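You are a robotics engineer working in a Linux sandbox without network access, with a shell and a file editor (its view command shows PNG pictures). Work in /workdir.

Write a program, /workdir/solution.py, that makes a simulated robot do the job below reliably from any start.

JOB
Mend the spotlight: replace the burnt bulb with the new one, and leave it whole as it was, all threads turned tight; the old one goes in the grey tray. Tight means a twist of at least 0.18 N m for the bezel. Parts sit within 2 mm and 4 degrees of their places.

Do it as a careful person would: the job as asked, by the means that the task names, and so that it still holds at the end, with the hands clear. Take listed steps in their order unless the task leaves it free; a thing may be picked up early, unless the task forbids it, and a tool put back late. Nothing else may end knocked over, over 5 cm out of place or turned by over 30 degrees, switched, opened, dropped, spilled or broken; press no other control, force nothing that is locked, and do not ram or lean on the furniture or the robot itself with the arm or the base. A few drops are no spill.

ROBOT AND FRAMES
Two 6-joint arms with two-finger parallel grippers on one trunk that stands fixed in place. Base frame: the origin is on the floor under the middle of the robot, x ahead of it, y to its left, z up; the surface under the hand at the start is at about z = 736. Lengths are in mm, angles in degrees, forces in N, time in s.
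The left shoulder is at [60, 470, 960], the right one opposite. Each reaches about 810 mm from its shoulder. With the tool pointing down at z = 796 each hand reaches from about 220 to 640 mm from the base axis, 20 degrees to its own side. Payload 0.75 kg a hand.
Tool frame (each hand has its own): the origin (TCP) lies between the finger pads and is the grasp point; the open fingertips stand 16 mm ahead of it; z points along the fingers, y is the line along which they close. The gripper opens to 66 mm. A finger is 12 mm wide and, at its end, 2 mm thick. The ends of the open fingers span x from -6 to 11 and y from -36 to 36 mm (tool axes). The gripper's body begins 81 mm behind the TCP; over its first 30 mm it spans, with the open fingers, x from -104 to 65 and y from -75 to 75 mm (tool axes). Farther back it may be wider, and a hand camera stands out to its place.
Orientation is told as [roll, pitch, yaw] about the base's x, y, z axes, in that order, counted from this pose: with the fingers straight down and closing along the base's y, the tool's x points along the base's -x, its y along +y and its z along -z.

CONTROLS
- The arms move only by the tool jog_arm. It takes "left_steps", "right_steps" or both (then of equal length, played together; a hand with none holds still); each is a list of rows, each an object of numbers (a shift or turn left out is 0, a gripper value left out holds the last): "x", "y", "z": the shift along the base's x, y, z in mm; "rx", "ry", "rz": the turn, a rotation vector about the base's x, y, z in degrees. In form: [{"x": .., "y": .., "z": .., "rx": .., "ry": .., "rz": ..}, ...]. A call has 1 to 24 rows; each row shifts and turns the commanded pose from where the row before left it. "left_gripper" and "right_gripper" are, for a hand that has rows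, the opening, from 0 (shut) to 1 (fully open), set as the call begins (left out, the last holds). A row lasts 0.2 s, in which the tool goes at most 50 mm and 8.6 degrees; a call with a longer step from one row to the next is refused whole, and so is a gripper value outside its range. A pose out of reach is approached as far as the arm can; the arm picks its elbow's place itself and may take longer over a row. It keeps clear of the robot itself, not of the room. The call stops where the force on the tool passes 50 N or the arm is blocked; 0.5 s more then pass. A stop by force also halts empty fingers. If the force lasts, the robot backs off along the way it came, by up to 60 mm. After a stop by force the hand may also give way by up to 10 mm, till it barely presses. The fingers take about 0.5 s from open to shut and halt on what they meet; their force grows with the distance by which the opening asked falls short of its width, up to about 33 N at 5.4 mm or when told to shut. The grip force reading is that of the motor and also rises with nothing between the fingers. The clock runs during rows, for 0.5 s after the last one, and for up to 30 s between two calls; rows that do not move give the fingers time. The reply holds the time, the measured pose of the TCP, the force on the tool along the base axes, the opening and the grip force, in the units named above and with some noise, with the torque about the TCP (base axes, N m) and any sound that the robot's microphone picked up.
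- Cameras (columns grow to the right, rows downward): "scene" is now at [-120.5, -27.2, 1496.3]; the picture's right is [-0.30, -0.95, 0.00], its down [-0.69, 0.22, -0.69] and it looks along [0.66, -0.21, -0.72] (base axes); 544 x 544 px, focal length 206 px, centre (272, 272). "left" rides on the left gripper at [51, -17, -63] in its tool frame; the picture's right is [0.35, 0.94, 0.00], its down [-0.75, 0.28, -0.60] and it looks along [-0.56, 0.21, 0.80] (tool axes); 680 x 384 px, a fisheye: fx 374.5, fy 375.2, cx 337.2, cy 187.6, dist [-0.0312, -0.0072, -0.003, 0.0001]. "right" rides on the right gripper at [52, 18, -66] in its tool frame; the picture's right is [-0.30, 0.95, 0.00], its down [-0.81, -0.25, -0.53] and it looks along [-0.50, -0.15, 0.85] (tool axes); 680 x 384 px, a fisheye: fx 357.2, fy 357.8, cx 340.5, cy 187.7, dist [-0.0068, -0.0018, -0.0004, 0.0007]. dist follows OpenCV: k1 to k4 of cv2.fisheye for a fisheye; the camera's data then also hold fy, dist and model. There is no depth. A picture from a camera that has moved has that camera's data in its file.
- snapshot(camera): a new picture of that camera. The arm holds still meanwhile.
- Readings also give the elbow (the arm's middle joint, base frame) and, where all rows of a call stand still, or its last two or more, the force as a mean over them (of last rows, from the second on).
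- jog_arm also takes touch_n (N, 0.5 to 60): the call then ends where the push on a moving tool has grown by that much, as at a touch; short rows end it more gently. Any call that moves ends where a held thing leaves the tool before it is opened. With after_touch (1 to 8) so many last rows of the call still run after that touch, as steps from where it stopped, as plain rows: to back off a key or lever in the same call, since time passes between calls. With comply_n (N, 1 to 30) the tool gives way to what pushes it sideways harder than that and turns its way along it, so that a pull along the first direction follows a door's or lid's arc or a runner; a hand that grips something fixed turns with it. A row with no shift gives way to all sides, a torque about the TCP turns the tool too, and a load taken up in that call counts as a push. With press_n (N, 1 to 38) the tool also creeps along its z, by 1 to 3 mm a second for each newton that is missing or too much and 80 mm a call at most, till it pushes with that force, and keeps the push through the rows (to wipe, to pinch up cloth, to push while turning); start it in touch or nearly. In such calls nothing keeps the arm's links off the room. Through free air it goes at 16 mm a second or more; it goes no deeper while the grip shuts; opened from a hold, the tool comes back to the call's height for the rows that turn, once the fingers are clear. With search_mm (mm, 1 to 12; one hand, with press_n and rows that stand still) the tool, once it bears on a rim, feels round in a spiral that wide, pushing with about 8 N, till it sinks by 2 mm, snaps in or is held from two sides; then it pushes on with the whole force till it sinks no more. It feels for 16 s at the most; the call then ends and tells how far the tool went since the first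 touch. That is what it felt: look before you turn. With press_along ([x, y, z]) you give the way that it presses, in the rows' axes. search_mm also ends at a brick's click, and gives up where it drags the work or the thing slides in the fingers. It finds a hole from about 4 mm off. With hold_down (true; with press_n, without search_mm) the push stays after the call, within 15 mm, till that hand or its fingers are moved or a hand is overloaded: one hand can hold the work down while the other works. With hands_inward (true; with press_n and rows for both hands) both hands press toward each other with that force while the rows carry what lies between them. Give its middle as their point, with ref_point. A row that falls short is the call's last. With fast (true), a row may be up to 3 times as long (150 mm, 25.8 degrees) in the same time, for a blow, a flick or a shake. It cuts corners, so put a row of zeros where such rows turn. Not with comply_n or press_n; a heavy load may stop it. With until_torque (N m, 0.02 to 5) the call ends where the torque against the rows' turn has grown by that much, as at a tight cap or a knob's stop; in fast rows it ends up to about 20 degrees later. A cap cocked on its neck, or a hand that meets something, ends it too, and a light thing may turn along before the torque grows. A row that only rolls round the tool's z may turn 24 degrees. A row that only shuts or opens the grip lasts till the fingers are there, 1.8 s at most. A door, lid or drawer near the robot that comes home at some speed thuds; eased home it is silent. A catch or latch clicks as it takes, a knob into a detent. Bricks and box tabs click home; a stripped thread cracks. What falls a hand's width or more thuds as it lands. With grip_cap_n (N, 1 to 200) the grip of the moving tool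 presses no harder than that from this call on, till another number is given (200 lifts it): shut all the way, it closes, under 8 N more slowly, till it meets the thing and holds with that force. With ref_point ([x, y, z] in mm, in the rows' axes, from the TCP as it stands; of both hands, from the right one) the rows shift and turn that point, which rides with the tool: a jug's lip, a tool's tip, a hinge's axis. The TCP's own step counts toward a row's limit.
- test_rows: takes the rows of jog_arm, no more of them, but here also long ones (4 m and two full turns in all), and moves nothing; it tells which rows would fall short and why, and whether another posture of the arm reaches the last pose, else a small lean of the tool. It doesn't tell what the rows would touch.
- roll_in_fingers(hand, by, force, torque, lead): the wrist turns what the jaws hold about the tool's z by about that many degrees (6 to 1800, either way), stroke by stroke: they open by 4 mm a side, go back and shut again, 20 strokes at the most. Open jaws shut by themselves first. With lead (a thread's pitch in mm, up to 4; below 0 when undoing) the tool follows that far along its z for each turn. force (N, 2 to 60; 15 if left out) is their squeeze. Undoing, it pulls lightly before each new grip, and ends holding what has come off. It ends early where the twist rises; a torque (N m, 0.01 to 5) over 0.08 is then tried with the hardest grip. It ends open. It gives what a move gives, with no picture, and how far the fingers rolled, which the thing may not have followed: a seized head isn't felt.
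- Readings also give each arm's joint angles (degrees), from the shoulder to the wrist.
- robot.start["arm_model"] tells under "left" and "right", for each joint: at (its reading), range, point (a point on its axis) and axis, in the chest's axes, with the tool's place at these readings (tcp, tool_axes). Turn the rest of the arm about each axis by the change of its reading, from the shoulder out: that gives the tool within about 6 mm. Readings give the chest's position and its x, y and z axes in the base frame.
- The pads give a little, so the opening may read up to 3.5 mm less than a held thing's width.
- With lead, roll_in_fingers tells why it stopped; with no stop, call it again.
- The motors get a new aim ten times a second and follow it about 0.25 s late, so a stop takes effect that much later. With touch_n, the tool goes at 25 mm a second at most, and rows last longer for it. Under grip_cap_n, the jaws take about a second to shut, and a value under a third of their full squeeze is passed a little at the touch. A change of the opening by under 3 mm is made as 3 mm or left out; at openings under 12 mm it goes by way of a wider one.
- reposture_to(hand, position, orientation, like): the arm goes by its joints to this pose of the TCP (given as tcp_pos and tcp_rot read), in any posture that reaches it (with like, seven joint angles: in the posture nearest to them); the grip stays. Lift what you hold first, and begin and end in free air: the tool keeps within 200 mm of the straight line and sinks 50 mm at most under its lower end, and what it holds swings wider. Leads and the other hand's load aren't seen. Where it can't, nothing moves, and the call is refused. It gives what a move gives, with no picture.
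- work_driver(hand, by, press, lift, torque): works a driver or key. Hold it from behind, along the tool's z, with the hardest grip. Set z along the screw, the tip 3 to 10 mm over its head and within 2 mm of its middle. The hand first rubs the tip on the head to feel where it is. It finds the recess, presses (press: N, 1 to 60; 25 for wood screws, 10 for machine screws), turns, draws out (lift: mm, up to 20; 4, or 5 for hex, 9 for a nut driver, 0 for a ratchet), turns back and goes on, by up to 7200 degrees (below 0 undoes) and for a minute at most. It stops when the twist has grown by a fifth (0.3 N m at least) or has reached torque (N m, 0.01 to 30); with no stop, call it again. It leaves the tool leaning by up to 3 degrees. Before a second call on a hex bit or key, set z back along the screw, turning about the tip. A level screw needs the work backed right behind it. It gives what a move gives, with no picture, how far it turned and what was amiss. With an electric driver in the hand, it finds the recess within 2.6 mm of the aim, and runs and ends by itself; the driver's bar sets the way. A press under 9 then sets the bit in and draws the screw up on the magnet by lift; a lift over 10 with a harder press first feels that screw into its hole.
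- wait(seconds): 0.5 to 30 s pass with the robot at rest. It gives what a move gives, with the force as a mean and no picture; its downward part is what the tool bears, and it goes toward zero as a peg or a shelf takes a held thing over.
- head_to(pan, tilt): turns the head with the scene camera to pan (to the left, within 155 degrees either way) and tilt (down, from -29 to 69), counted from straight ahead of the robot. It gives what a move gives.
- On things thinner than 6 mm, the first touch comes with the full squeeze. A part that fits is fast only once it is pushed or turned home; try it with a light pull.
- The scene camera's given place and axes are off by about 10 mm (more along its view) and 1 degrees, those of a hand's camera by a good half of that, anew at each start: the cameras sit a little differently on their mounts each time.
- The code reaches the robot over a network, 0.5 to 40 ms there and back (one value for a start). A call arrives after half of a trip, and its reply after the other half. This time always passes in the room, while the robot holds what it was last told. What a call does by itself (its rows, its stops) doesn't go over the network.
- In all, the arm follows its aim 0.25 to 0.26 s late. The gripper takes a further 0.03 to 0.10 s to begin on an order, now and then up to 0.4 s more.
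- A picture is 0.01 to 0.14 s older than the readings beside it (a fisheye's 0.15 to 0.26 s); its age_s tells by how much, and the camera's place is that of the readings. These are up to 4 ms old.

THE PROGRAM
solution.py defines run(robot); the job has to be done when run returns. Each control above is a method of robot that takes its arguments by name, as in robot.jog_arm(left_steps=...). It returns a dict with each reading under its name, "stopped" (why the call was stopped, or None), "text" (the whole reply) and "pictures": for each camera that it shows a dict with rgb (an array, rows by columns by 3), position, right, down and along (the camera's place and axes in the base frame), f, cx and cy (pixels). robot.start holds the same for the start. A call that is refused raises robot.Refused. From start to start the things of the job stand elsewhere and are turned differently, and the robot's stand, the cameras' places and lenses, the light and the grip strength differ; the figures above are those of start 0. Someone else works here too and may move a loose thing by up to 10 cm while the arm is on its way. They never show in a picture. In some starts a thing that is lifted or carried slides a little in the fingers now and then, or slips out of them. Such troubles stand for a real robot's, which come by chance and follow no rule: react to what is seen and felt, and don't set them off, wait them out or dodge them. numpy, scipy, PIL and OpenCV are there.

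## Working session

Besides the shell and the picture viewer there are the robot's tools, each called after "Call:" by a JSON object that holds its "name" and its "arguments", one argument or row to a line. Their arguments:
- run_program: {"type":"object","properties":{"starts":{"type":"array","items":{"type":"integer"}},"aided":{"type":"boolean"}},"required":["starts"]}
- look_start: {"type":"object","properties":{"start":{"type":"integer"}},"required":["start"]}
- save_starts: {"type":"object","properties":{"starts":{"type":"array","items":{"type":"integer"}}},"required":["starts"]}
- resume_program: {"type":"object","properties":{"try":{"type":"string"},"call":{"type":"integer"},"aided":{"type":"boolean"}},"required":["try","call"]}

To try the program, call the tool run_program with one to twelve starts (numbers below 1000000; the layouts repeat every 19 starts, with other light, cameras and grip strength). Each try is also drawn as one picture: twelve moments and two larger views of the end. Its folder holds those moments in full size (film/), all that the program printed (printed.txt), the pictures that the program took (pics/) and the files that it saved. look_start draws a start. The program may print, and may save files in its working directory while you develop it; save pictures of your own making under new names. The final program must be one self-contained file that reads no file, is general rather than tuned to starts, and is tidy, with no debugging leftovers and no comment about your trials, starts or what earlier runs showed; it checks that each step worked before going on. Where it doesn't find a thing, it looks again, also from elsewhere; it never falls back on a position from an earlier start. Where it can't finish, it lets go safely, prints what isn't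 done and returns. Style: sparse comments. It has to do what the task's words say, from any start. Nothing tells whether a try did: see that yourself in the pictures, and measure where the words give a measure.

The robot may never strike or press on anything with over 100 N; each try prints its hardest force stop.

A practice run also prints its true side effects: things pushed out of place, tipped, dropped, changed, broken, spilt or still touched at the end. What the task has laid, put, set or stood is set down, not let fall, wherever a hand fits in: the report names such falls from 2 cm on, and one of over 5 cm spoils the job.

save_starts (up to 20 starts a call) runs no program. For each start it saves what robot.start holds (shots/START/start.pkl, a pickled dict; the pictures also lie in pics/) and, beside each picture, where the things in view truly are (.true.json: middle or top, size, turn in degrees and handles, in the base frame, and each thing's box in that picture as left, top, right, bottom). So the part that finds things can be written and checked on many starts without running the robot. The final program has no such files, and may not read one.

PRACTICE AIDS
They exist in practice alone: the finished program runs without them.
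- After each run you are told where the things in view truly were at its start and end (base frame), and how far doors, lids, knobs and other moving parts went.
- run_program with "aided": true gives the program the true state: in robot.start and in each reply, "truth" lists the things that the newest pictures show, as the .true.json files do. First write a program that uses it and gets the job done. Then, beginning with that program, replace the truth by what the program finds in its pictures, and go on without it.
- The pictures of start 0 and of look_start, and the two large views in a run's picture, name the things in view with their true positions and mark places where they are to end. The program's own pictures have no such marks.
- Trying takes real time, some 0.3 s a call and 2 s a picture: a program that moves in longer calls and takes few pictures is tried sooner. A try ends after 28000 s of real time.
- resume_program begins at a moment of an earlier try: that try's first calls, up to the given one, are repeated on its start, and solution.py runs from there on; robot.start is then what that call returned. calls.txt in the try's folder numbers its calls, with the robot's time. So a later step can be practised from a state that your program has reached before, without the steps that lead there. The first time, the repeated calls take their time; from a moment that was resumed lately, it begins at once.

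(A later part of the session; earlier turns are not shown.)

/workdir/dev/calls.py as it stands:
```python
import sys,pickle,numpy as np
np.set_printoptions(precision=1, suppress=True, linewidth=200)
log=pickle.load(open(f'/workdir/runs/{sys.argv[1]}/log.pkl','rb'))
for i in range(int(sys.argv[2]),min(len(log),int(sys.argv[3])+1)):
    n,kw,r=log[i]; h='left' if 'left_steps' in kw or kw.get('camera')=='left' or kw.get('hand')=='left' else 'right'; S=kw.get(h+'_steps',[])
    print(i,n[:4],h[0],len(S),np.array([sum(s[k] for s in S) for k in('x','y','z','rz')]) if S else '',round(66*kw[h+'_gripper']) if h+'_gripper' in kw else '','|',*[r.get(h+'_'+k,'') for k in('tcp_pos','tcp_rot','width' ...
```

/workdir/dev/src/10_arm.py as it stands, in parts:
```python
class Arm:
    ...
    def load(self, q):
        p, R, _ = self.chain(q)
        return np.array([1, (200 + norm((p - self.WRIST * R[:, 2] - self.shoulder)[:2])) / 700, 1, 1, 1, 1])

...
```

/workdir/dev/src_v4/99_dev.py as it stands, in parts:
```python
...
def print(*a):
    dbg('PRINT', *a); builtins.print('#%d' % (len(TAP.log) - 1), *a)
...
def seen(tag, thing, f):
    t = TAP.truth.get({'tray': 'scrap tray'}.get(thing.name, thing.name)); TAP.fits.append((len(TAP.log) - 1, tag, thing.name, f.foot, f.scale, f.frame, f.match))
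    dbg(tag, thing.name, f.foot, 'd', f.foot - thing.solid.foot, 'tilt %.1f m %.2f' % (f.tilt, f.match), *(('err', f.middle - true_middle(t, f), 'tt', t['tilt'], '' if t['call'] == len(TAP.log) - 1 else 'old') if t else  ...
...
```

```bash
cd /workdir/dev; python3 rep.py 040 | cut -c1-330; for s in 149; do grep "EMULATED topple" -A32 ../runs/040_start$s/dbg.txt | cut -c1-170; done; grep "came down" -m1 -B8 ../runs/040_start141/dbg.txt | cut -c1-170; cat ../runs/040*/dbg.txt | grep " undo " | awk '{print $4}' | sort -n | uniq -c | head -8
```

```text
== 040_start136 676
   #133 PRINT EMULATED bind
   #407 PRINT EMULATED topple burnt bulb 39
   #410 PRINT Trying again: the held thing left the tool
   [543 jog_arm] ["left hand out of reach, approached as far as the arm can: row 9 (row 9: the arm would meet the robot's body; short by 11.0 mm and 0.0 degrees)"]
   [546 jog_arm] ["left hand out of reach, approached as far as the arm can: row 5 (row 5: the arm would meet the robot's body; short by 4.0 mm and 0.0 degrees)"]
   [549 jog_arm] ['heard: thud']
   #670 PRINT Giving up: the burnt bulb was not found. Not done: putting the burnt bulb in the tray, fitting the new bulb, closing the lamp tight, checking the tray.
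  events: 405 burnt bulb tilt 46; 406 burnt bulb tilt 56; 408 burnt bulb moved [-14.   1. -44.] tilt 90; 542 burnt bulb tilt 142; 543 burnt bulb tilt 151; 549 burnt bulb moved [-133.  -60. -777.] tilt 90
  lamp lift/tilt (1.0, 1, 202) F (38, 456) wiggles [] twist [] []
   sear scr:0.74 sear new:0.8 seat bez:0.81 hold bez:0.79 seat ref:0.59 hold ref:0.61 seat bur:0.27 sear bur:0.24 hold bur:0.59
   final bez[-114.   93.  -38.] ref[-107.  -13.  -57.] len[-106.  -13.  -56.] new[-62. 205. -40.] old [-215.  230. -699.]
== 040_start137 845
   #119 PRINT EMULATED bind
   #379 PRINT EMULATED topple new bulb 3
   #382 PRINT Trying again: the held thing left the tool
   #840 PRINT The spotlight is mended.
  events: 377 new bulb tilt 43; 378 new bulb tilt 56; 380 new bulb moved [-4.  0. -6.] tilt 90; 519 new bulb tilt 38; 520 new bulb tilt 28
  lamp lift/tilt (2.0, 0, 738) F (31, 62) wiggles [0, 0, 0] twist (0.69, 0.69) ['[-0.2  0.2  0.2]']
   sear scr:0.75 sear new:0.39 seat bez:0.82 hold bez:0.71 seat ref:0.59 hold ref:0.52 seat bur:0.63 hold bur:0.65 neck :0.51 hold new:0.46 seat new:0.73
   final bez[ 0.  0. -1.] ref[0. 0. 0.] len[0. 0. 0.] new[0. 0. 0.] old [2. 3. 4.]
== 040_start138 954
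   #154 PRINT EMULATED bind
   #413 PRINT EMULATED topple burnt bulb 3
   #416 PRINT Trying again: the held thing left the tool
   #949 PRINT The spotlight is mended.
  events: 411 burnt bulb tilt 37; 412 burnt bulb tilt 57; 414 burnt bulb moved [-8. -9. -7.] tilt 90; 520 bezel moved [ -5. -29.   0.] tilt 0; 556 burnt bulb tilt 151; 563 burnt bulb moved [ 1.  6. -1.] tilt 180
  lamp lift/tilt (1.0, 1, 828) F (35, 463) wiggles [0, 0, 0] twist (0.69, 0.69) ['[-0.8 -0.   0.1]']
   sear scr:0.71 sear new:0.77 seat bez:0.81 hold bez:0.79 seat ref:0.57 hold ref:0.43 seat bur:0.29 sear bur:0.41 hold bur:0.29 sear bez:0.8 neck :0.51 hold new:0.73 seat new:0.75
   final bez[0. 0. 0.] ref[0. 0. 0.] len[ 1. -1.  0.] new[0. 0. 0.] old [6. 6. 3.]
== 040_start139 956
   #152 PRINT EMULATED bind
   [447 jog_arm] ['stopped in row 9 (left hand): the held thing left the tool; the commanded pose is now the measured one']
   #447 PRINT Trying again: the left arm stopped: stopped in row 9 (left hand): the held thing left the tool; the commanded pose is now the measured one
   #950 PRINT The spotlight is mended.
  events: 346 bezel moved [20. 72.  0.] tilt 0; 447 new bulb tilt 90; 584 new bulb tilt 29; 589 new bulb tilt 34; 595 new bulb moved [-13.   4.  -5.] tilt 0
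  lamp lift/tilt (1.0, 1, 837) F (36, 87) wiggles [2, 0, 0] twist (0.9, 0.9) ['[ 0.4  0.3 -0.4]']
   sear scr:0.72 sear new:0.3 seat bez:0.79 hold bez:0.66 seat ref:0.48 hold ref:0.49 seat bur:0.57 sear bez:0.81 hold bur:0.52 neck :0.49 hold new:0.39 seat new:0.65
   final bez[ 0.  0. -2.] ref[0. 0. 0.] len[0. 0. 0.] new[1. 0. 0.] old [1. 3. 4.]
== 040_start140 985
   #125 PRINT Trying again: the bezel still hangs on its thread
   #152 PRINT EMULATED bind
   #484 PRINT EMULATED topple new bulb 3
   #487 PRINT Trying again: the held thing left the tool
   #979 PRINT The spotlight is mended.
  events: 483 new bulb tilt 57; 485 new bulb moved [  5. -16.  -9.] tilt 90; 620 new bulb tilt 28; 627 new bulb moved [ -7. -13.  -4.] tilt 0
  lamp lift/tilt (7.0, 0, 120) F (36, 62) wiggles [0, 0, 0] twist (0.68, 0.68) ['[ 0.8 -0.1 -0.2]']
   sear scr:0.68 sear new:0.3 seat bez:0.82 hold bez:0.52 seat ref:0.5 hold ref:0.47 seat bur:0.54 hold bur:0.36 neck :0.48 hold new:0.61 seat new:0.64
   final bez[0. 0. 0.] ref[0. 0. 0.] len[ 1. -1.  0.] new[0. 0. 0.] old [ 0. -2.  5.]
== 040_start141 765
   #123 PRINT EMULATED bind
   #488 PRINT EMULATED topple new bulb 21
   #491 PRINT Trying again: the held thing left the tool
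   [649 jog_arm] ["right hand out of reach, approached as far as the arm can: row 19 (row 19: the arm would meet the robot's body; short by 18.0 mm and 0.0 degrees)"]
   [653 jog_arm] ["right hand out of reach, approached as far as the arm can: row 1 (row 1: the arm would meet the robot's body; short by 26.0 mm and 1.0 degrees)"]
   [654 jog_arm] ["right hand out of reach, approached as far as the arm can: row 1 (row 1: the arm would meet the robot's body; short by 15.0 mm and 1.0 degrees)"]
   [655 jog_arm] ["right hand out of reach, approached as far as the arm can: row 1 (row 1: the arm would meet the robot's body; short by 16.0 mm and 1.0 degrees)"]
   #655 PRINT Trying again: the right hand came down on something
   [657 jog_arm] ['right hand out of reach, approached as far as the arm can: row 2 (row 2: the arm is stretched; short by 13.0 mm and 1.0 degrees)']
   [667 jog_arm] ["right hand out of reach, approached as far as the arm can: row 4 (row 4: the arm would meet the robot's body; short by 9.0 mm and 0.0 degrees)"]
   [671 jog_arm] ["right hand out of reach, approached as far as the arm can: row 1 (row 1: the arm would meet the robot's body; short by 19.0 mm and 1.0 degrees)"]
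   [672 jog_arm] ["right hand out of reach, approached as far as the arm can: row 1 (row 1: the arm would meet the robot's body; short by 11.0 mm and 1.0 degrees)"]
   [673 jog_arm] ["right hand out of reach, approached as far as the arm can: row 1 (row 1: the arm would meet the robot's body; short by 10.0 mm and 1.0 degrees)"]
   #673 PRINT Trying again: the right hand came down on something
   [684 jog_arm] ["right hand out of reach, approached as far as the arm can: row 5 (row 5: the arm would meet the robot's body; short by 16.0 mm and 0.0 degrees)"]
   [688 jog_arm] ["right hand out of reach, approached as far as the arm can: row 1 (row 1: the arm would meet the robot's body; short by 20.0 mm and 1.0 degrees)"]
   [689 jog_arm] ["right hand out of reach, approached as far as the arm can: row 1 (row 1: the arm would meet the robot's body; short by 13.0 mm and 1.0 degrees)"]
   [690 jog_arm] ["right hand out of reach, approached as far as the arm can: row 1 (row 1: the arm would meet the robot's body; short by 13.0 mm and 1.0 degrees)"]
   #690 PRINT Trying again: the right hand came down on something
   [701 jog_arm] ["right hand out of reach, approached as far as the arm can: row 5 (row 5: the arm would meet the robot's body; short by 4.0 mm and 0.0 degrees)"]
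   [705 jog_arm] ["right hand out of reach, approached as far as the arm can: row 1 (row 1: the arm would meet the robot's body; short by 16.0 mm and 1.0 degrees)"]
   [706 jog_arm] ["right hand out of reach, approached as far as the arm can: row 1 (row 1: the arm would meet the robot's body; short by 9.0 mm and 1.0 degrees)"]
   [707 jog_arm] ["right hand out of reach, approached as far as the arm can: row 1 (row 1: the arm would meet the robot's body; short by 9.0 mm and 1.0 degrees)"]
   #707 PRINT Trying again: the right hand came down on something
   [718 jog_arm] ["right hand out of reach, approached as far as the arm can: row 5 (row 5: the arm would meet the robot's body; short by 10.0 mm and 1.0 degrees)"]
   [722 jog_arm] ["right hand out of reach, approached as far as the arm can: row 1 (row 1: the arm would meet the robot's body; short by 3.0 mm and 0.0 degrees)"]
   [723 jog_arm] ["right hand out of reach, approached as far as the arm can: row 1 (row 1: the arm would meet the robot's body; short by 11.0 mm and 0.0 degrees)"]
   [724 jog_arm] ["right hand out of reach, approached as far as the arm can: row 1 (row 1: the arm would meet the robot's body; short by 11.0 mm and 0.0 degrees)"]
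   #724 PRINT Trying again: the right hand came down on something
   [735 jog_arm] ["right hand out of reach, approached as far as the arm can: row 5 (row 5: the arm would meet the robot's body; short by 3.0 mm and 0.0 degrees)"]
   [739 jog_arm] ["right hand out of reach, approached as far as the arm can: row 1 (row 1: the arm would meet the robot's body; short by 21.0 mm and 1.0 degrees)"]
   [740 jog_arm] ["right hand out of reach, approached as far as the arm can: row 1 (row 1: the arm would meet the robot's body; short by 10.0 mm and 0.0 degrees)"]
   [741 jog_arm] ["right hand out of reach, approached as far as the arm can: row 1 (row 1: the arm would meet the robot's body; short by 11.0 mm and 0.0 degrees)"]
   #741 PRINT Trying again: the right hand came down on something
   [752 jog_arm] ["right hand out of reach, approached as far as the arm can: row 6 (row 6: the arm would meet the robot's body; short by 15.0 mm and 0.0 degrees)"]
   [756 jog_arm] ["right hand out of reach, approached as far as the arm can: row 1 (row 1: the arm would meet the robot's body; short by 22.0 mm and 1.0 degrees)"]
   [757 jog_arm] ["right hand out of reach, approached as far as the arm can: row 1 (row 1: the arm would meet the robot's body; short by 12.0 mm and 0.0 degrees)"]
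   [758 jog_arm] ["right hand out of reach, approached as far as the arm can: row 1 (row 1: the arm would meet the robot's body; short by 15.0 mm and 1.0 degrees)"]
   #758 PRINT Trying again: the right hand came down on something
   [760 jog_arm] ['right hand out of reach, approached as far as the arm can: row 11 (row 11: the arm is stretched; short by 5.0 mm and 0.0 degrees)']
   #761 PRINT Giving up: the new bulb did not get to its place. Not done: fitting the new bulb, closing the lamp tight, checking the tray.
   [764 jog_arm] ['stops so far: 1, the hardest at 50 N', 'stopped in row 6 (right hand): the force on the tool passed its limit at 50 N (the readings are from after the stop); the commanded pose is now 
  events: 486 new bulb tilt 45; 487 new bulb tilt 56; 489 new bulb moved [ -6. -10. -30.] tilt 90
  lamp lift/tilt (1.0, 1, 273) F (37, 69) wiggles [] twist [] []
   sear scr:0.71 sear new:0.29 seat bez:0.81 hold bez:0.73 seat ref:0.55 hold ref:0.54 seat bur:0.58 hold bur:0.62 neck :0.62 hold new:0.63
   final bez[-96. 114. -40.] ref[ -6. 146. -56.] len[ -6. 146. -56.] new[-153.    3.  -41.] old [ 2. -2.  3.]
== 040_start142 920
   #135 PRINT EMULATED bind
   #373 PRINT EMULATED topple burnt bulb 3
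   #376 PRINT Trying again: the held thing left the tool
   #915 PRINT The spotlight is mended.
  events: 371 burnt bulb tilt 55; 374 burnt bulb moved [-11. -16.  -6.] tilt 90; 555 burnt bulb tilt 144; 556 burnt bulb tilt 151; 564 burnt bulb moved [-12.   2.   0.] tilt 160
  lamp lift/tilt (2.0, 0, 791) F (36, 63) wiggles [0, 0, 0] twist (0.65, 0.65) ['[-0.7  0.2 -0.3]']
   sear scr:0.73 sear new:0.78 seat bez:0.8 hold bez:0.64 seat ref:0.53 hold ref:0.56 seat bur:0.28 sear bur:0.38 hold bur:0.57 neck :0.5 hold new:0.47 seat new:0.72
   final bez[0. 0. 0.] ref[0. 1. 0.] len[0. 1. 0.] new[0. 0. 0.] old [-7.  2.  3.]
== 040_start143 1065
   #133 PRINT EMULATED bind
   #464 PRINT EMULATED topple new bulb 3
   #467 PRINT Trying again: the held thing left the tool
   [706 jog_arm] ['stopped in row 7 (left hand): the held thing left the tool; the commanded pose is now the measured one']
   #706 PRINT Trying again: the left arm stopped: stopped in row 7 (left hand): the held thing left the tool; the commanded pose is now the measured one
   #1059 PRINT The spotlight is mended.
  events: 462 new bulb tilt 53; 465 new bulb moved [-5. -3. -7.] tilt 90; 609 new bulb tilt 27; 706 lens tilt 173
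  lamp lift/tilt (0.0, 1, 1026) F (36, 669) wiggles [0, 0, 0] twist (0.76, 0.76) ['[-0.6  0.4 -0. ]']
   sear scr:0.67 sear new:0.34 seat bez:0.74 hold bez:0.33 seat ref:0.41 hold ref:0.42 seat bur:0.56 hold bur:0.62 neck :0.5 hold new:0.38 seat new:0.68 sear ref:0.48
   final bez[0. 0. 0.] ref[0. 0. 0.] len[1. 0. 2.] new[-1.  0.  0.] old [ 3. -1.  3.]
== 040_start144 962
   #133 PRINT EMULATED bind
   #425 PRINT EMULATED topple new bulb 3
   #428 PRINT Trying again: the held thing left the tool
   #708 PRINT Trying again: the bezel is not where it was
   #957 PRINT The spotlight is mended.
  events: 424 new bulb tilt 56; 426 new bulb moved [ 6. -8. -6.] tilt 90; 569 new bulb tilt 28; 576 new bulb moved [-12.  -3.  -3.] tilt 0; 706 bezel moved [ 34. -39.   0.] tilt 0
  lamp lift/tilt (1.0, 1, 855) F (34, 63) wiggles [0, 0, 0] twist (0.81, 0.81) ['[-0.6  0.3  0.2]']
   sear scr:0.73 sear new:0.3 seat bez:0.82 hold bez:0.55 seat ref:0.52 hold ref:0.45 seat bur:0.6 hold bur:0.63 neck :0.5 hold new:0.16 seat new:0.73 sear bez:0.82
   final bez[ 0.  0. -1.] ref[0. 1. 0.] len[0. 1. 0.] new[0. 0. 0.] old [1. 0. 4.]
== 040_start149 676
   #132 PRINT EMULATED bind
   #381 PRINT EMULATED topple burnt bulb 3
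   #384 PRINT Trying again: the held thing left the tool
   #510 PRINT Trying again: the burnt bulb is not where it was
   #532 PRINT Trying again: the burnt bulb is not where it was
   #554 PRINT Trying again: the burnt bulb is not where it was
   #576 PRINT Trying again: the burnt bulb is not where it was
   #599 PRINT Trying again: the burnt bulb is not where it was
   #622 PRINT Trying again: the burnt bulb is not where it was
   #645 PRINT Trying again: the burnt bulb is not where it was
   #667 PRINT Trying again: the burnt bulb is not where it was
   #670 PRINT Giving up: the burnt bulb did not get to its place. Not done: putting the burnt bulb in the tray, fitting the new bulb, closing the lamp tight, checking the tray.
  events: 379 burnt bulb tilt 57; 382 burnt bulb moved [-10.  -3.  -4.] tilt 90
  lamp lift/tilt (1.0, 2, 158) F (35, 62) wiggles [] twist [] []
   sear scr:0.71 sear new:0.78 seat bez:0.8 hold bez:0.74 seat ref:0.54 hold ref:0.58 seat bur:0.28 sear bur:0.34
   final bez[-22. 143. -37.] ref[-111.   24.  -54.] len[-111.   24.  -54.] new[-86. -49. -39.] old [-117.  231.   -1.]
#381 PRINT EMULATED topple burnt bulb 3
#384 PRINT Trying again: the held thing left the tool
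#399 seated burnt bulb [456.2 123.3 770.7] d [-2.3  0.2 -7.1] tilt 1.2 m 0.28 err [100.3 -96.4  34.3] tt 90 
#399 cocked burnt bulb [461.  118.7 767.6] d [  2.5  -4.4 -10.2] tilt 17.7 m 0.46 err [103.3 -97.9  30.6] tt 90 
#399 search burnt bulb [358.3 224.  737.6] d [-100.2  101.   -40.2] tilt 0.0 m 0.38 err [2.6 4.4 1.1] tt 90 
#415 search burnt bulb [357.8 224.7 737.5] d [-100.7  101.6  -40.3] tilt 0.0 m 0.48 err [2.2 5.1 1.1] tt 90 
#431 search burnt bulb [357.9 224.9 737.4] d [-100.6  101.8  -40.4] tilt 0.0 m 0.40 err [2.2 5.3 0.9] tt 90 
#448 search burnt bulb [357.9 224.8 737.7] d [-100.6  101.7  -40.1] tilt 0.0 m 0.42 err [2.2 5.2 1.2] tt 90 
#469 search burnt bulb [357.9 225.  737.3] d [-100.6  101.9  -40.5] tilt 0.0 m 0.34 err [2.3 5.4 0.9] tt 90 
#485 search burnt bulb [357.7 224.4 736.7] d [-100.8  101.4  -41.1] tilt 0.0 m 0.34 err [2.  4.8 0.3] tt 90 
#501 search burnt bulb [357.7 224.4 736.7] d [-100.8  101.4  -41.1] tilt 0.0 m 0.34 err [2.  4.8 0.3] tt 90 
#501 search burnt bulb [350.  214.1 747.5] d [-108.5   91.   -30.3] tilt 90.0 m 0.52 err [ 2.6  3.2 -1.1] tt 90 
#501 confirm scrap tray [470.   -9.8 739. ] d [ 0.3 -0.9 -0.1] tilt 0.0 m 0.52 err [-2.7  1.6  1.1] tt 0 
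#501 confirm new bulb [373.9  73.5 737.5] d [ 0.8 -1.4 -0.1] tilt 0.0 m 0.74 err [ 0.2 -0.1 -0. ] tt 0 
#501 confirm bezel [438.9 266.5 737.9] d [ 0.3 -1.8  0.2] tilt 0.0 m 0.67 err [1.2 0.9 0.7] tt 0 
#501 confirm reflector [348.8 148.1 737.6] d [-0.2 -0.1 -0. ] tilt 0.0 m 0.49 err [0.1 1.5 4.2] tt 0 
#501 confirm burnt bulb [349.9 213.7 747.5] d [-0.1 -0.3  0. ] tilt 90.0 m 0.51 err [ 2.4  3.  -1. ] tt 90 
#501 plan burnt bulb inf None
#501 plan burnt bulb 41.22 ('left', 66, -138, array([336.8,  35.8, 737.6]))
#510 confirm burnt bulb [348.  212.1 747.5] d [-1.9 -1.6  0. ] tilt 90.0 m 0.34 err [ 0.5  1.4 -1. ] tt 90 
#510 PRINT Trying again: the burnt bulb is not where it was
#518 confirm burnt bulb [351.4 214.1 747.5] d [1.5 0.4 0. ] tilt 90.0 m 0.49 err [ 3.9  3.4 -1. ] tt 90 
#518 confirm scrap tray [464.  -15.8 739. ] d [-6. -6.  0.] tilt 0.0 m 0.00 err [-8.7 -4.4  1.1] tt 0 old
#523 confirm scrap tray [469.5  -9.8 739. ] d [-0.4  0.  -0. ] tilt 0.0 m 0.60 err [-3.1  1.6  1. ] tt 0 
#523 confirm new bulb [367.9  67.5 737.5] d [-6. -6.  0.] tilt 0.0 m 0.00 err [-5.8 -6.1 -0. ] tt 0 
#527 confirm new bulb [373.   74.8 737.5] d [-0.9  1.3  0. ] tilt 0.0 m 0.78 err [-0.7  1.2 -0. ] tt 0 
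#527 confirm bezel [440.1 266.1 737.9] d [ 1.2 -0.4  0. ] tilt 0.0 m 0.82 err [2.4 0.5 0.7] tt 0 
#527 confirm reflector [348.8 148.1 737.6] d [ 0. -0.  0.] tilt 0.0 m 0.57 err [0.2 1.5 4.2] tt 0 
#527 confirm burnt bulb [351.4 214.1 747.5] d [ 0. -0.  0.] tilt 90.0 m 0.49 err [ 3.9  3.4 -1. ] tt 90 
#527 plan burnt bulb inf None
#527 plan burnt bulb 38.56 ('left', 66, -138, array([336.8,  35.8, 737.6]))
#532 confirm burnt bulb [347.7 212.3 747.5] d [-3.7 -1.8  0. ] tilt 90.0 m 0.34 err [ 0.1  1.6 -1. ] tt 90 
#532 PRINT Trying again: the burnt bulb is not where it was
#642 confirm burnt bulb [392.4  -8.6 741.7] d [ 1.3 -0.2 -0. ] tilt 0.0 m 0.78 err [-0.1  0.1 -0.1] tt 0 
#642 plan new bulb inf None
#642 plan new bulb 17.12 ('right', 52, -180, array([351.6,  93.1, 737.6]))
  [649 jog_arm] ["right hand out of reach, approached as far as the arm can: row 19 (row 19: the arm would meet the robot's body; short by 18.0 mm and 0.0 degrees)"]
#651 confirm new bulb [341.2  49.2 749.5] d [-0.9 -0.3 -0. ] tilt 90.0 m 0.54 err [-0.7 -0.2  0.2] tt 90 
  [653 jog_arm] ["right hand out of reach, approached as far as the arm can: row 1 (row 1: the arm would meet the robot's body; short by 26.0 mm and 1.0 degrees)"]
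  [654 jog_arm] ["right hand out of reach, approached as far as the arm can: row 1 (row 1: the arm would meet the robot's body; short by 15.0 mm and 1.0 degrees)"]
  [655 jog_arm] ["right hand out of reach, approached as far as the arm can: row 1 (row 1: the arm would meet the robot's body; short by 16.0 mm and 1.0 degrees)"]
#655 PRINT Trying again: the right hand came down on something
      7 -0.5
      1 -0.26
      2 -0.23
      3 -0.21
      2 -0.2
      4 -0.19
      4 -0.18
      4 -0.17
```

```bash
cd /workdir/dev && grep -c "out of reach" ../runs/0{2[2-9],3[13]}*/dbg.txt | grep -v ":0"; grep -h "out of reach" ../runs/0{2[2-9],3[13]}*/dbg.txt | cut -c1-200 | head; for d in ../runs/040*; do echo -n "$(basename $d) "; grep " undo " $d/dbg.txt | awk '$4>-0.5{print $4}' | sort -n | awk '{a[NR]=$1} END{print a[1],a[2],a[3],"med",a[int(NR/2)]}'; done; python3 calls.py 040_start143 690 716 lens reflector | cut -c1-240; grep -A26 "^#69[0-9] plan\|^#68[0-9] plan" ../runs/040_start143/dbg.txt | cut -c1-170 | head -40
```

```text
../runs/025_start2/dbg.txt:2
../runs/031_start116/dbg.txt:4
../runs/031_start118/dbg.txt:7
    raise Failure(f"the {part.name} is out of reach")
<run_path>.Failure: the new bulb is out of reach
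  [296 jog_arm] ["left hand out of reach, approached as far as the arm can: row 23 (row 23: the arm would meet the robot's body; short by 6.0 mm and 0.0 degrees)"]
  [297 jog_arm] ["left hand out of reach, approached as far as the arm can: row 1 (row 1: the arm would meet the robot's body; short by 9.0 mm and 0.0 degrees)"]
  [298 jog_arm] ["left hand out of reach, approached as far as the arm can: row 1 (row 1: the arm would meet the robot's body; short by 4.0 mm and 0.0 degrees)"]
  [300 jog_arm] ["left hand out of reach, approached as far as the arm can: row 1 (row 1: the arm would meet the robot's body; short by 8.0 mm and 1.0 degrees)"]
  [465 jog_arm] ["left hand out of reach, approached as far as the arm can: row 13 (row 13: the arm would meet the robot's body; short by 5.0 mm and 0.0 degrees)"]
  [482 jog_arm] ["left hand out of reach, approached as far as the arm can: row 14 (row 14: the arm would meet the robot's body; short by 4.0 mm and 0.0 degrees)"]
  [499 jog_arm] ["left hand out of reach, approached as far as the arm can: row 13 (row 13: the arm would meet the robot's body; short by 10.0 mm and 0.0 degrees)"]
  [516 jog_arm] ["left hand out of reach, approached as far as the arm can: row 14 (row 14: the arm would meet the robot's body; short by 13.0 mm and 0.0 degrees)"]
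040_start136 -0.2 -0.15 -0.14 med -0.05
040_start137 -0.13 -0.13 -0.12 med -0.07
040_start138 -0.19 -0.16 -0.15 med -0.06
040_start139 -0.21 -0.21 -0.19 med -0.03
040_start140 -0.15 -0.15 -0.14 med -0.08
040_start141 -0.2 -0.18 -0.18 med -0.05
040_start142 -0.16 -0.15 -0.15 med -0.09
040_start143 -0.23 -0.23 -0.21 med -0.0
040_start144 -0.14 -0.13 -0.12 med -0.01
040_start149 -0.26 -0.19 -0.19 med -0.09
690 jog_ l 1 [0. 0. 0. 0.]  | [496.2, 91.2, 836.5] [2.9, -8.6, -2.1] 66.1 [1.5, -1.3, 5.3] 0.07  [('reflector', [427.0, 184.0, 755.0], 0), ('lens', [427.0, 185.0, 772.0], 0)]
691 snap l 0   |       [('reflector', [427.0, 184.0, 755.0], 0), ('lens', [427.0, 185.0, 772.0], 0)]
692 repo l 0   | [496.2, 91.1, 836.3] [3.0, -8.6, -2.1] 66.1 [7.5, -6.9, -0.5] 0.04  [('reflector', [427.0, 184.0, 755.0], 0), ('lens', [427.0, 185.0, 772.0], 0)]
693 jog_ l 24 [-66.7  99.   -3.1 -38. ]  | [428.1, 188.7, 833.0] [1.3, -18.9, -39.8] 66.1 [14.3, -12.0, -4.8] 0.09  [('reflector', [427.0, 184.0, 755.0], 0), ('lens', [427.0, 185.0, 772.0], 0)]
694 jog_ l 3 [ -3.4   2.4 -41.5  -0. ]  | [429.6, 189.0, 810.2] [1.3, -19.3, -40.5] 66.1 [2.9, -3.2, 5.8] -0.02  [('reflector', [427.0, 184.0, 755.0], 0), ('lens', [427.0, 185.0, 772.0], 0)]
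695 jog_ l 1 [0. 0. 0. 0.]  | [429.6, 189.0, 810.2] [1.3, -19.3, -40.5] 66.1 [3.2, -3.7, 6.9] -0.04  [('reflector', [427.0, 184.0, 755.0], 0), ('lens', [427.0, 185.0, 772.0], 0)]
696 snap l 0   |       [('reflector', [427.0, 184.0, 755.0], 0), ('lens', [427.0, 185.0, 772.0], 0)]
697 jog_ l 3 [0. 0. 0. 0.] 54 | [429.2, 189.6, 808.9] [1.3, -19.1, -40.1] 53.9 [-3.7, 3.4, 3.3] 0.05  [('reflector', [427.0, 184.0, 755.0], 0), ('lens', [427.0, 185.0, 772.0], 0)]
698 jog_ l 2 [ -0.5  -0.3 -11.3  -0. ]  | [429.4, 189.8, 798.3] [1.2, -18.9, -40.0] 53.9 [3.1, -2.2, 6.9] 0.07  [('reflector', [427.0, 184.0, 755.0], 0), ('lens', [427.0, 185.0, 772.0], 0)]
699 jog_ l 7 [ -0.3  -0.9 -24.   -0.5]  | [428.8, 188.9, 773.6] [1.6, -19.2, -40.8] 53.9 [4.5, -2.2, 6.3] 0.05  [('reflector', [427.0, 184.0, 755.0], 0), ('lens', [427.0, 185.0, 772.0], 0)]
700 jog_ l 1 [ 5.  -3.2 10.3  0.1]  | [428.7, 188.8, 773.5] [1.5, -19.2, -40.8] 53.9 [-2.5, 2.7, 0.3] 0.03  [('reflector', [427.0, 184.0, 755.0], 0), ('lens', [427.0, 185.0, 772.0], 0)]
701 jog_ l 3 [0. 0. 0. 0.] 0 | [428.8, 188.6, 773.5] [1.6, -19.2, -40.7] 39.7 [-4.8, 3.3, -0.4] -0.07  [('reflector', [427.0, 184.0, 755.0], 0), ('lens', [427.0, 184.0, 772.0], 0)]
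702 jog_ l 1 [0. 0. 0. 0.]  | [428.8, 188.6, 773.5] [1.6, -19.2, -40.7] 39.7 [-4.8, 4.2, -0.5] -0.09  [('reflector', [427.0, 184.0, 755.0], 0), ('lens', [427.0, 184.0, 772.0], 0)]
703 snap l 0   |       [('reflector', [427.0, 184.0, 755.0], 0), ('lens', [427.0, 184.0, 772.0], 0)]
704 jog_ l 7 [ 4.  -2.7 28.5  0.4]  | [428.8, 188.4, 791.1] [1.2, -19.1, -40.6] 39.7 [-1.0, -0.7, -10.1] -0.04  [('reflector', [427.0, 184.0, 772.0], 0), ('lens', [427.0, 184.0, 790.0], 0)]
705 repo l 0   | [429.3, 188.9, 791.1] [1.3, -19.1, -40.1] 39.7 [3.6, -1.9, -1.0] 0.05  [('reflector', [428.0, 184.0, 772.0], 0), ('lens', [427.0, 185.0, 790.0], 0)]
706 jog_ l 24 [  91.2 -100.1   54.7   -1.8]  | [434.2, 184.6, 850.6] [1.1, -19.4, -39.5] 0.0 [4.7, -4.6, 2.0] -0.04 stopped in row 7 (left hand): the held thing left the tool; the commanded pose is now the measured one [('reflector', [419.0
707 jog_ l 1 [0. 0. 0. 0.]  | [434.2, 184.5, 850.7] [1.1, -19.4, -39.5] 0.0 [4.0, -4.0, 0.9] -0.03  [('reflector', [419.0, 166.0, 755.0], 0), ('lens', [418.0, 160.0, 775.0], 173)]
708 jog_ l 11 [ 1.7 -0.7 51.2  0.1]  | [433.5, 186.1, 887.2] [1.2, -18.8, -39.6] 0.0 [-2.1, 0.4, -10.4] -0.03  [('reflector', [419.0, 166.0, 755.0], 0), ('lens', [418.0, 160.0, 775.0], 173)]
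709 jog_ l 3 [0. 0. 0. 0.] 66 | [434.0, 186.7, 888.8] [1.4, -19.0, -39.4] 65.8 [-0.4, 0.8, -9.2] 0.03  [('reflector', [419.0, 166.0, 755.0], 0), ('lens', [418.0, 160.0, 775.0], 173)]
710 repo l 0   | [434.6, 187.3, 888.8] [1.4, -19.0, -38.9] 65.8 [6.1, -3.3, -0.8] -0.01  [('reflector', [419.0, 166.0, 755.0], 0), ('lens', [418.0, 160.0, 775.0], 173)]
711 jog_ l 9 [-50.3  37.1 -29.5  -0.6]  | [387.1, 222.4, 872.9] [1.0, 2.9, -39.6] 65.8 [3.3, -2.3, 6.6] -0.06  [('reflector', [419.0, 166.0, 755.0], 0), ('lens', [418.0, 160.0, 775.0], 173)]
712 jog_ l 1 [0. 0. 0. 0.]  | [387.1, 222.4, 872.9] [1.0, 2.8, -39.6] 65.8 [2.8, -1.6, 6.2] -0.08  [('reflector', [419.0, 166.0, 755.0], 0), ('lens', [418.0, 160.0, 775.0], 173)]
713 snap l 0   |       [('reflector', [419.0, 166.0, 755.0], 0), ('lens', [418.0, 160.0, 775.0], 173)]
714 repo l 0   | [387.2, 222.4, 872.7] [1.0, 2.8, -39.6] 65.8 [0.9, -0.8, -2.1] 0.05  [('reflector', [419.0, 166.0, 755.0], 0), ('lens', [418.0, 160.0, 775.0], 173)]
715 jog_ l 14 [-47.  -40.5  64.4  45.1]  | [345.1, 181.0, 932.5] [2.5, 0.6, 5.8] 65.8 [13.8, -13.4, -1.5] -0.08  [('reflector', [419.0, 166.0, 755.0], 0), ('lens', [418.0, 160.0, 775.0], 173)]
716 jog_ l 1 [0. 0. 0. 0.]  | [345.1, 181.0, 932.5] [2.5, 0.6, 5.8] 65.8 [13.8, -13.4, -0.7] -0.08  [('reflector', [419.0, 166.0, 755.0], 0), ('lens', [418.0, 160.0, 775.0], 173)]
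#683 plan reflector 4.0 ('left', 22, -38, array([525.9,  79.9, 791.3]))
#691 neck [ 0.7 -0.3 -0. ] 0.54 true [-0.3  0.5]
#691 confirm new bulb [526.7  79.1 776.9] d [-0.1 -0.  -0. ] tilt 0.9 m 0.68 err [-0.3  0.2  0.1] tt 0 
#696 confirm reflector [436.  181.8 740.6] d [ 0.2  0.2 -0. ] tilt 0.0 m 0.48 err [0.1 1.8 3.5] tt 0 
#701 shut [ 0.  -0.6 -0.2] [ 0.1 -0.2 -0.3] w 39.7 Tz -0.07
#703 confirm reflector [434.5 181.6 740.6] d [-1.4 -0.  -0. ] tilt 0.3 m 0.43 err [-1.5  1.5  3.5] tt 0 
  [706 jog_arm] ['stopped in row 7 (left hand): the held thing left the tool; the commanded pose is now the measured one']
#706 PRINT Trying again: the left arm stopped: stopped in row 7 (left hand): the held thing left the tool; the commanded pose is now the measured one
#713 confirm reflector [428.9 175.6 740.6] d [-5.6 -6.  -0. ] tilt 0.3 m 0.21 err [ 0.9 13.5  3.5] tt 0 
#717 confirm reflector [427.3 174.7 740.6] d [-7.2 -6.8  0. ] tilt 0.3 m 0.33 err [-0.7 12.7  3.5] tt 0 
#721 confirm reflector [428.7 180.4 740.6] d [-5.8 -1.2  0. ] tilt 0.3 m 0.30 err [ 0.7 18.3  3.5] tt 0 
#721 search reflector [427.5 163.4 740.1] d [ -7.  -18.2  -0.5] tilt 0.0 m 0.48 err [-0.4  1.3  3. ] tt 0 
#721 confirm scrap tray [426.3 -23.5 740.5] d [0.1 0.4 0. ] tilt 0.0 m 0.72 err [-0.6  2.5  0.4] tt 0 old
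#721 confirm bezel [527.7 220.  740.4] d [ 0.4 -0.2 -0. ] tilt 0.0 m 0.79 err [ 0.8 -0.1  0.1] tt 0 
#721 confirm reflector [427.5 163.4 740.1] d [ 0. -0. -0.] tilt 0.0 m 0.48 err [-0.4  1.3  3. ] tt 0 
#721 confirm burnt bulb [428.8 -25.3 744.6] d [ 0.2  0.6 -0. ] tilt 0.0 m 0.74 err [-1.1  1.6  0.8] tt 0 
#721 plan reflector 4.0 ('left', 22, -40, array([526.6,  79.6, 791.2]))
#730 neck [-0.  -0.1 -0.1] 0.52 true [-0.3  0.4]
#730 confirm new bulb [526.7  78.9 776.8] d [-0.  -0.1 -0.1] tilt 0.9 m 0.66 err [-0.3  0.1  0. ] tt 0 
#735 confirm reflector [428.2 163.5 740.1] d [ 0.7  0.1 -0. ] tilt 0.0 m 0.39 err [0.3 1.5 3. ] tt 0 
#740 shut [1.  0.8 0.4] [ 0.2 -0.1 -0.1] w 39.4 Tz 0.02
#742 confirm reflector [430.9 162.8 740.1] d [ 1.8 -1.7  0. ] tilt 0.2 m 0.41 err [-0.1  0.7  3. ] tt 0 
#747 hold same reflector [525.7  80.1 815.8] d [ 0.3 -0.1  0. ] tilt 0.3 m 0.42 err [-0.1  0.2  2.7] tt 0 
#747 hold free reflector [525.7  80.1 816.1] d [ 0.3 -0.2  0.4] tilt 0.7 m 0.40 err [-0.2  0.3  3. ] tt 0 
#751 entry [0.  0.3 0.9] [ 0.1 -0.1  0.2] w 39.4 Tz 0.0
#752 seat [ 0.6 -0.7  0.3] [ 0.  -0.3 -0.1] w 39.4 Tz -0.05
#752 down [ 0.6 -0.7  0.3] [ 0.  -0.3 -0.1] w 39.4 Tz -0.05
```

```bash
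cd /workdir/dev && python3 calls.py 040_start136 541 550 "burnt bulb" | cut -c1-220;  python3 calls.py 040_start141 648 655 | cut -c1-200; python3 calls.py 040_start141 759 764 | cut -c1-200; python3 calls.py 040_start139 438 448 "new bulb" | cut -c1-220
```

```text
541 repo l 0   | [429.0, 57.9, 790.9] [18.2, -23.1, 171.2] 22.8 [-6.4, 5.3, -1.6] 0.07  [('burnt bulb', [422.0, 61.0, 772.0], 90)]
542 jog_ l 24 [-89.6  43.1  54.6  25.6]  | [342.3, 100.6, 842.8] [-6.1, 24.2, -157.0] 22.8 [9.0, -16.6, -6.1] 0.22  [('burnt bulb', [358.0, 105.0, 836.0], 142)]
543 jog_ l 11 [-19.1   7.1 -84.9  -0.4]  | [325.7, 104.0, 800.5] [1.2, 33.4, -154.3] 22.8 [-0.9, 3.2, 5.8] 0.27  [('burnt bulb', [344.0, 103.0, 796.0], 151)]
544 jog_ l 1 [0. 0. 0. 0.]  | [325.7, 104.0, 800.5] [1.2, 33.4, -154.3] 22.8 [-1.7, 2.9, 4.9] 0.26  [('burnt bulb', [344.0, 103.0, 796.0], 151)]
545 snap l 0   |       [('burnt bulb', [344.0, 103.0, 796.0], 151)]
546 jog_ l 9 [  0.    1.5 -15.5  -0.3]  | [325.9, 103.8, 800.6] [1.1, 33.5, -154.6] 22.8 [0.4, -0.6, 4.6] 0.28  [('burnt bulb', [345.0, 103.0, 796.0], 152)]
547 jog_ l 22 [ -0.3   1.4 -19.2  -0.3]  | [326.9, 103.4, 800.3] [1.2, 34.0, -155.3] 22.8 [1.8, -3.7, 3.0] 0.28  [('burnt bulb', [346.0, 103.0, 797.0], 152)]
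548 jog_ l 2 [  6.7 -11.4  57.7  -1. ]  | [331.1, 97.0, 838.7] [1.0, 34.6, -156.3] 22.8 [1.3, -0.3, -9.5] -0.28  [('burnt bulb', [350.0, 97.0, 835.0], 153)]
549 jog_ l 3 [0. 0. 0. 0.] 38 | [331.8, 96.0, 842.5] [1.6, 34.6, -155.9] 37.6 [4.5, -11.3, -6.9] 0.26  [('burnt bulb', [217.0, 37.0, 58.0], 90)]
550 jog_ l 9 [  7.  -11.3  86.7  -0.8]  | [339.8, 80.9, 924.6] [4.0, 35.4, -155.4] 37.6 [0.2, -1.2, -8.6] -0.31  [('burnt bulb', [217.0, 37.0, 58.0], 90)]
648 jog_ r 24 [ 87.8 288.1  29.4 108.7]  | [381.6, -101.3, 1069.8] [-12.6, 25.8, 134.6] 65.9 [-11.0, -19.9, -10.4] 0.08  
649 jog_ r 21 [ -70.1  151.8 -284.9   43.1]  | [315.4, 60.5, 833.3] [4.9, 41.2, -172.4] 65.9 [0.9, 6.3, 5.0] -0.31  
650 jog_ r 1 [0. 0. 0. 0.]  | [315.4, 60.4, 832.9] [4.9, 41.3, -172.4] 65.9 [0.6, 7.0, 4.7] -0.31  
651 snap r 0   |       
652 jog_ r 3 [0. 0. 0. 0.] 38 | [315.7, 60.4, 833.1] [4.7, 41.4, -172.7] 38.1 [1.8, 5.9, 5.0] -0.2  
653 jog_ r 2 [ -1.7  -8.4 -24.9  -0.2]  | [315.7, 60.4, 833.1] [4.7, 41.4, -172.7] 38.1 [1.5, 6.4, 4.6] -0.18  
654 jog_ r 2 [ -0.7  -5.1 -14.4   0.5]  | [315.7, 60.4, 833.1] [4.7, 41.4, -172.7] 38.1 [1.5, 6.6, 4.2] -0.2  
655 jog_ r 2 [ -0.9  -5.5 -14.3   0.5]  | [315.7, 60.4, 833.1] [4.7, 41.4, -172.7] 38.1 [1.7, 5.7, 5.1] -0.22  
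759 jog_ r 3 [  8.7  23.7 107.2  -1.4]  | [321.6, 83.1, 906.2] [-5.4, 43.3, 179.4] 38.1 [0.5, 1.4, -7.9] 0.13  
760 jog_ r 13 [  8.8  18.2 146.8  -2.1]  | [330.2, 105.1, 1070.5] [-18.5, 45.2, 168.4] 38.1 [-1.3, -9.3, -0.4] 0.22  
761 jog_ r 3 [0. 0. 0. 0.] 66 | [330.3, 105.4, 1070.3] [-18.6, 45.2, 168.3] 65.9 [-0.4, -8.1, 1.5] 0.27  
762 jog_ r 3 [0. 0. 0. 0.] 66 | [330.3, 105.4, 1070.3] [-18.6, 45.2, 168.3] 65.9 [-0.9, -6.3, 0.7] 0.27  
763 repo r 0   | [336.9, 109.2, 1090.4] [-26.9, 46.6, 160.9] 65.9 [-1.3, -5.0, 2.1] -0.2  
764 jog_ r 24 [  77.8 -219.7   32.1  -47.7]  | [342.3, 106.5, 1132.9] [-38.4, 47.0, 151.3] 65.9 [0.5, 4.8, 2.1] -0.16 stopped in row 6 (right hand): the force on the tool passed its limit at 50 N (the
438 jog_ l 3 [ -3.7  -3.1 -12.3  -0.2]  | [399.0, 149.7, 790.6] [-4.6, -36.6, -142.9] 39.1 [-0.1, 1.5, 5.4] -0.24  [('new bulb', [394.0, 145.0, 754.0], 0)]
439 jog_ l 6 [  3.9  -2.7 -14.3   0.1]  | [399.6, 148.0, 773.9] [-4.3, -36.4, -143.3] 39.1 [-14.0, 9.7, 4.7] -0.19  [('new bulb', [394.0, 145.0, 754.0], 0)]
440 jog_ l 3 [-2.4  1.1 -0.  -0.3]  | [398.8, 148.4, 773.3] [-4.5, -36.7, -143.6] 39.1 [-15.8, 9.3, 3.7] 0.17  [('new bulb', [394.0, 145.0, 754.0], 0)]
441 jog_ l 1 [ 4.7 -0.7  8.5 -0. ]  | [399.1, 148.3, 773.3] [-4.4, -36.7, -143.6] 39.1 [-10.1, 5.6, 0.0] 0.12  [('new bulb', [394.0, 145.0, 754.0], 0)]
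442 jog_ l 3 [0. 0. 0. 0.] 0 | [399.2, 148.3, 773.3] [-4.4, -36.7, -143.6] 23.2 [-3.0, 1.5, -0.6] 0.06  [('new bulb', [394.0, 144.0, 754.0], 0)]
443 jog_ l 1 [0. 0. 0. 0.]  | [399.2, 148.3, 773.3] [-4.4, -36.7, -143.6] 23.2 [-4.0, 2.3, -0.2] 0.04  [('new bulb', [394.0, 144.0, 754.0], 0)]
444 snap l 0   |       [('new bulb', [394.0, 144.0, 754.0], 0)]
445 jog_ l 7 [ 1.5  0.5 26.7  0.8]  | [399.3, 148.3, 789.2] [-4.7, -36.8, -143.2] 23.2 [10.8, -7.4, -10.2] 0.16  [('new bulb', [395.0, 144.0, 770.0], 0)]
446 repo l 0   | [399.4, 148.6, 789.2] [-4.7, -36.7, -143.3] 23.2 [-7.8, 3.6, -1.9] 0.08  [('new bulb', [395.0, 144.0, 770.0], 0)]
447 jog_ l 24 [-66.6 -75.9  -4.   49.4]  | [383.8, 135.2, 850.6] [-18.4, -24.7, -128.2] 0.0 [-1.6, 0.5, 0.4] -0.03 stopped in row 9 (left hand): the held thing left the tool; the commanded pose is now the measured one [(
448 jog_ l 1 [0. 0. 0. 0.]  | [383.8, 135.1, 850.6] [-18.4, -24.7, -128.2] 0.0 [-1.0, 1.1, 0.6] -0.08  [('new bulb', [444.0, 108.0, 754.0], 90)]
```

```bash
cd /workdir/dev && cat > t_body.py <<'E'
import glob,pickle,numpy as np,itertools
from scipy.spatial.transform import Rotation
np.set_printoptions(precision=0, suppress=True, linewidth=200)
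C=np.array(list(itertools.product(np.linspace(-104,65,18),np.linspace(-75,75,7),(-81,))))
ok=[];bad=[]
for d in sorted(glob.glob('/workdir/runs/02[5-9]*')+glob.glob('/workdir/runs/03[13]*')+glob.glob('/workdir/runs/040*')):
    try: log=pickle.load(open(d+'/log.pkl','rb'))
    except Exception: continue
    for i,(n,kw,r) in enumerate(log):
        if n!='jog_arm': continue
        h='left' if 'left_steps' in kw else 'right'
        R=Rotation.from_euler('xyz',r[h+'_tcp_rot'],degrees=True).as_matrix()@np.diag([-1,1,-1]); p=np.array(r[h+'_tcp_pos']); P=p+C@R.T
        f=[P[P[:,0]<X,2].min() if (P[:,0]<X).any() else 2000 for X in (180,200,220,240,260)]
        (bad if "robot's body" in r['text'] else ok).append((f,d[-12:],i,p,r[h+'_tcp_rot'],h))
for b in bad[:11]+bad[-2:]: print(np.array(b[0]),*b[1:])
print()
for k in range(5):
    L=sorted([o for o in ok if o[1][-12:].lstrip('s/')[:3] in('025','026','027','033')],key=lambda o:o[0][k]); seen=set()
    for o in L:
        if o[1] not in seen and len(seen)<2: seen.add(o[1]); print(k,np.array(o[0]),*o[1:])
E
python3 t_body.py
```

```text
[2000.  823.  823.  823.  823.] 031_start116 296 [327. 212. 846.] [1.8, 47.6, -160.8] left
[2000.  822.  822.  822.  822.] 031_start116 297 [327. 212. 846.] [1.9, 47.6, -160.8] left
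[822. 822. 822. 822. 822.] 031_start116 298 [326. 213. 846.] [1.4, 47.5, -161.2] left
[821. 821. 821. 821. 821.] 031_start116 300 [325. 217. 844.] [0.2, 47.6, -162.4] left
[2000. 2000.  806.  806.  806.] 031_start118 465 [340.  33. 809.] [1.2, 38.8, 175.6] left
[2000. 2000.  803.  803.  803.] 031_start118 482 [341.  34. 807.] [0.8, 39.1, 175.0] left
[2000. 2000.  809.  809.  809.] 031_start118 499 [341.  33. 814.] [1.4, 39.1, 175.8] left
[2000. 2000.  811.  811.  811.] 031_start118 516 [340.  34. 814.] [1.3, 38.9, 176.1] left
[2000. 2000.  804.  804.  804.] 031_start118 533 [341.  31. 809.] [2.3, 39.2, 176.5] left
[2000. 2000.  810.  810.  810.] 031_start118 550 [340.  34. 814.] [1.4, 39.1, 175.6] left
[2000. 2000.  801.  801.  801.] 031_start118 567 [341.  34. 806.] [1.4, 39.2, 176.1] left
[822. 822. 822. 822. 822.] 040_start141 757 [314.  60. 831.] [0.1, 41.7, -175.6] right
[822. 822. 822. 822. 822.] 040_start141 758 [314.  60. 831.] [0.1, 41.7, -175.6] right

0 [948. 948. 948. 948. 948.] 033_start302 47 [236.  79. 923.] [-10.8, -29.7, 10.6] right
0 [952. 952. 952. 952. 952.] 027_start207 11 [263. 136. 927.] [10.9, -29.4, -10.3] left
1 [2000.  934.  934.  934.  934.] 027_start207 358 [301. 172. 858.] [3.0, -0.2, -54.2] left
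1 [2000.  939.  939.  939.  939.] 033_start359 368 [300. 172. 862.] [2.8, -0.3, -54.5] left
2 [2000. 2000.  831.  831.  831.] 033_start340 356 [292.  85. 756.] [1.9, 1.5, -92.0] left
2 [2000. 2000.  852.  851.  851.] s/026_start6 231 [331. 100. 797.] [-1.3, -20.7, -49.6] left
3 [2000. 2000.  831.  831.  831.] 033_start340 356 [292.  85. 756.] [1.9, 1.5, -92.0] left
3 [2000. 2000. 2000.  832.  832.] 033_start302 261 [335. 125. 763.] [2.2, -7.7, -54.7] left
4 [2000. 2000. 2000. 2000.  822.] 033_start302 337 [358.  53. 753.] [2.5, -7.5, -57.9] left
4 [2000. 2000. 2000. 2000.  822.] /027_start17 361 [358.  53. 755.] [2.8, -8.0, -57.5] left
```

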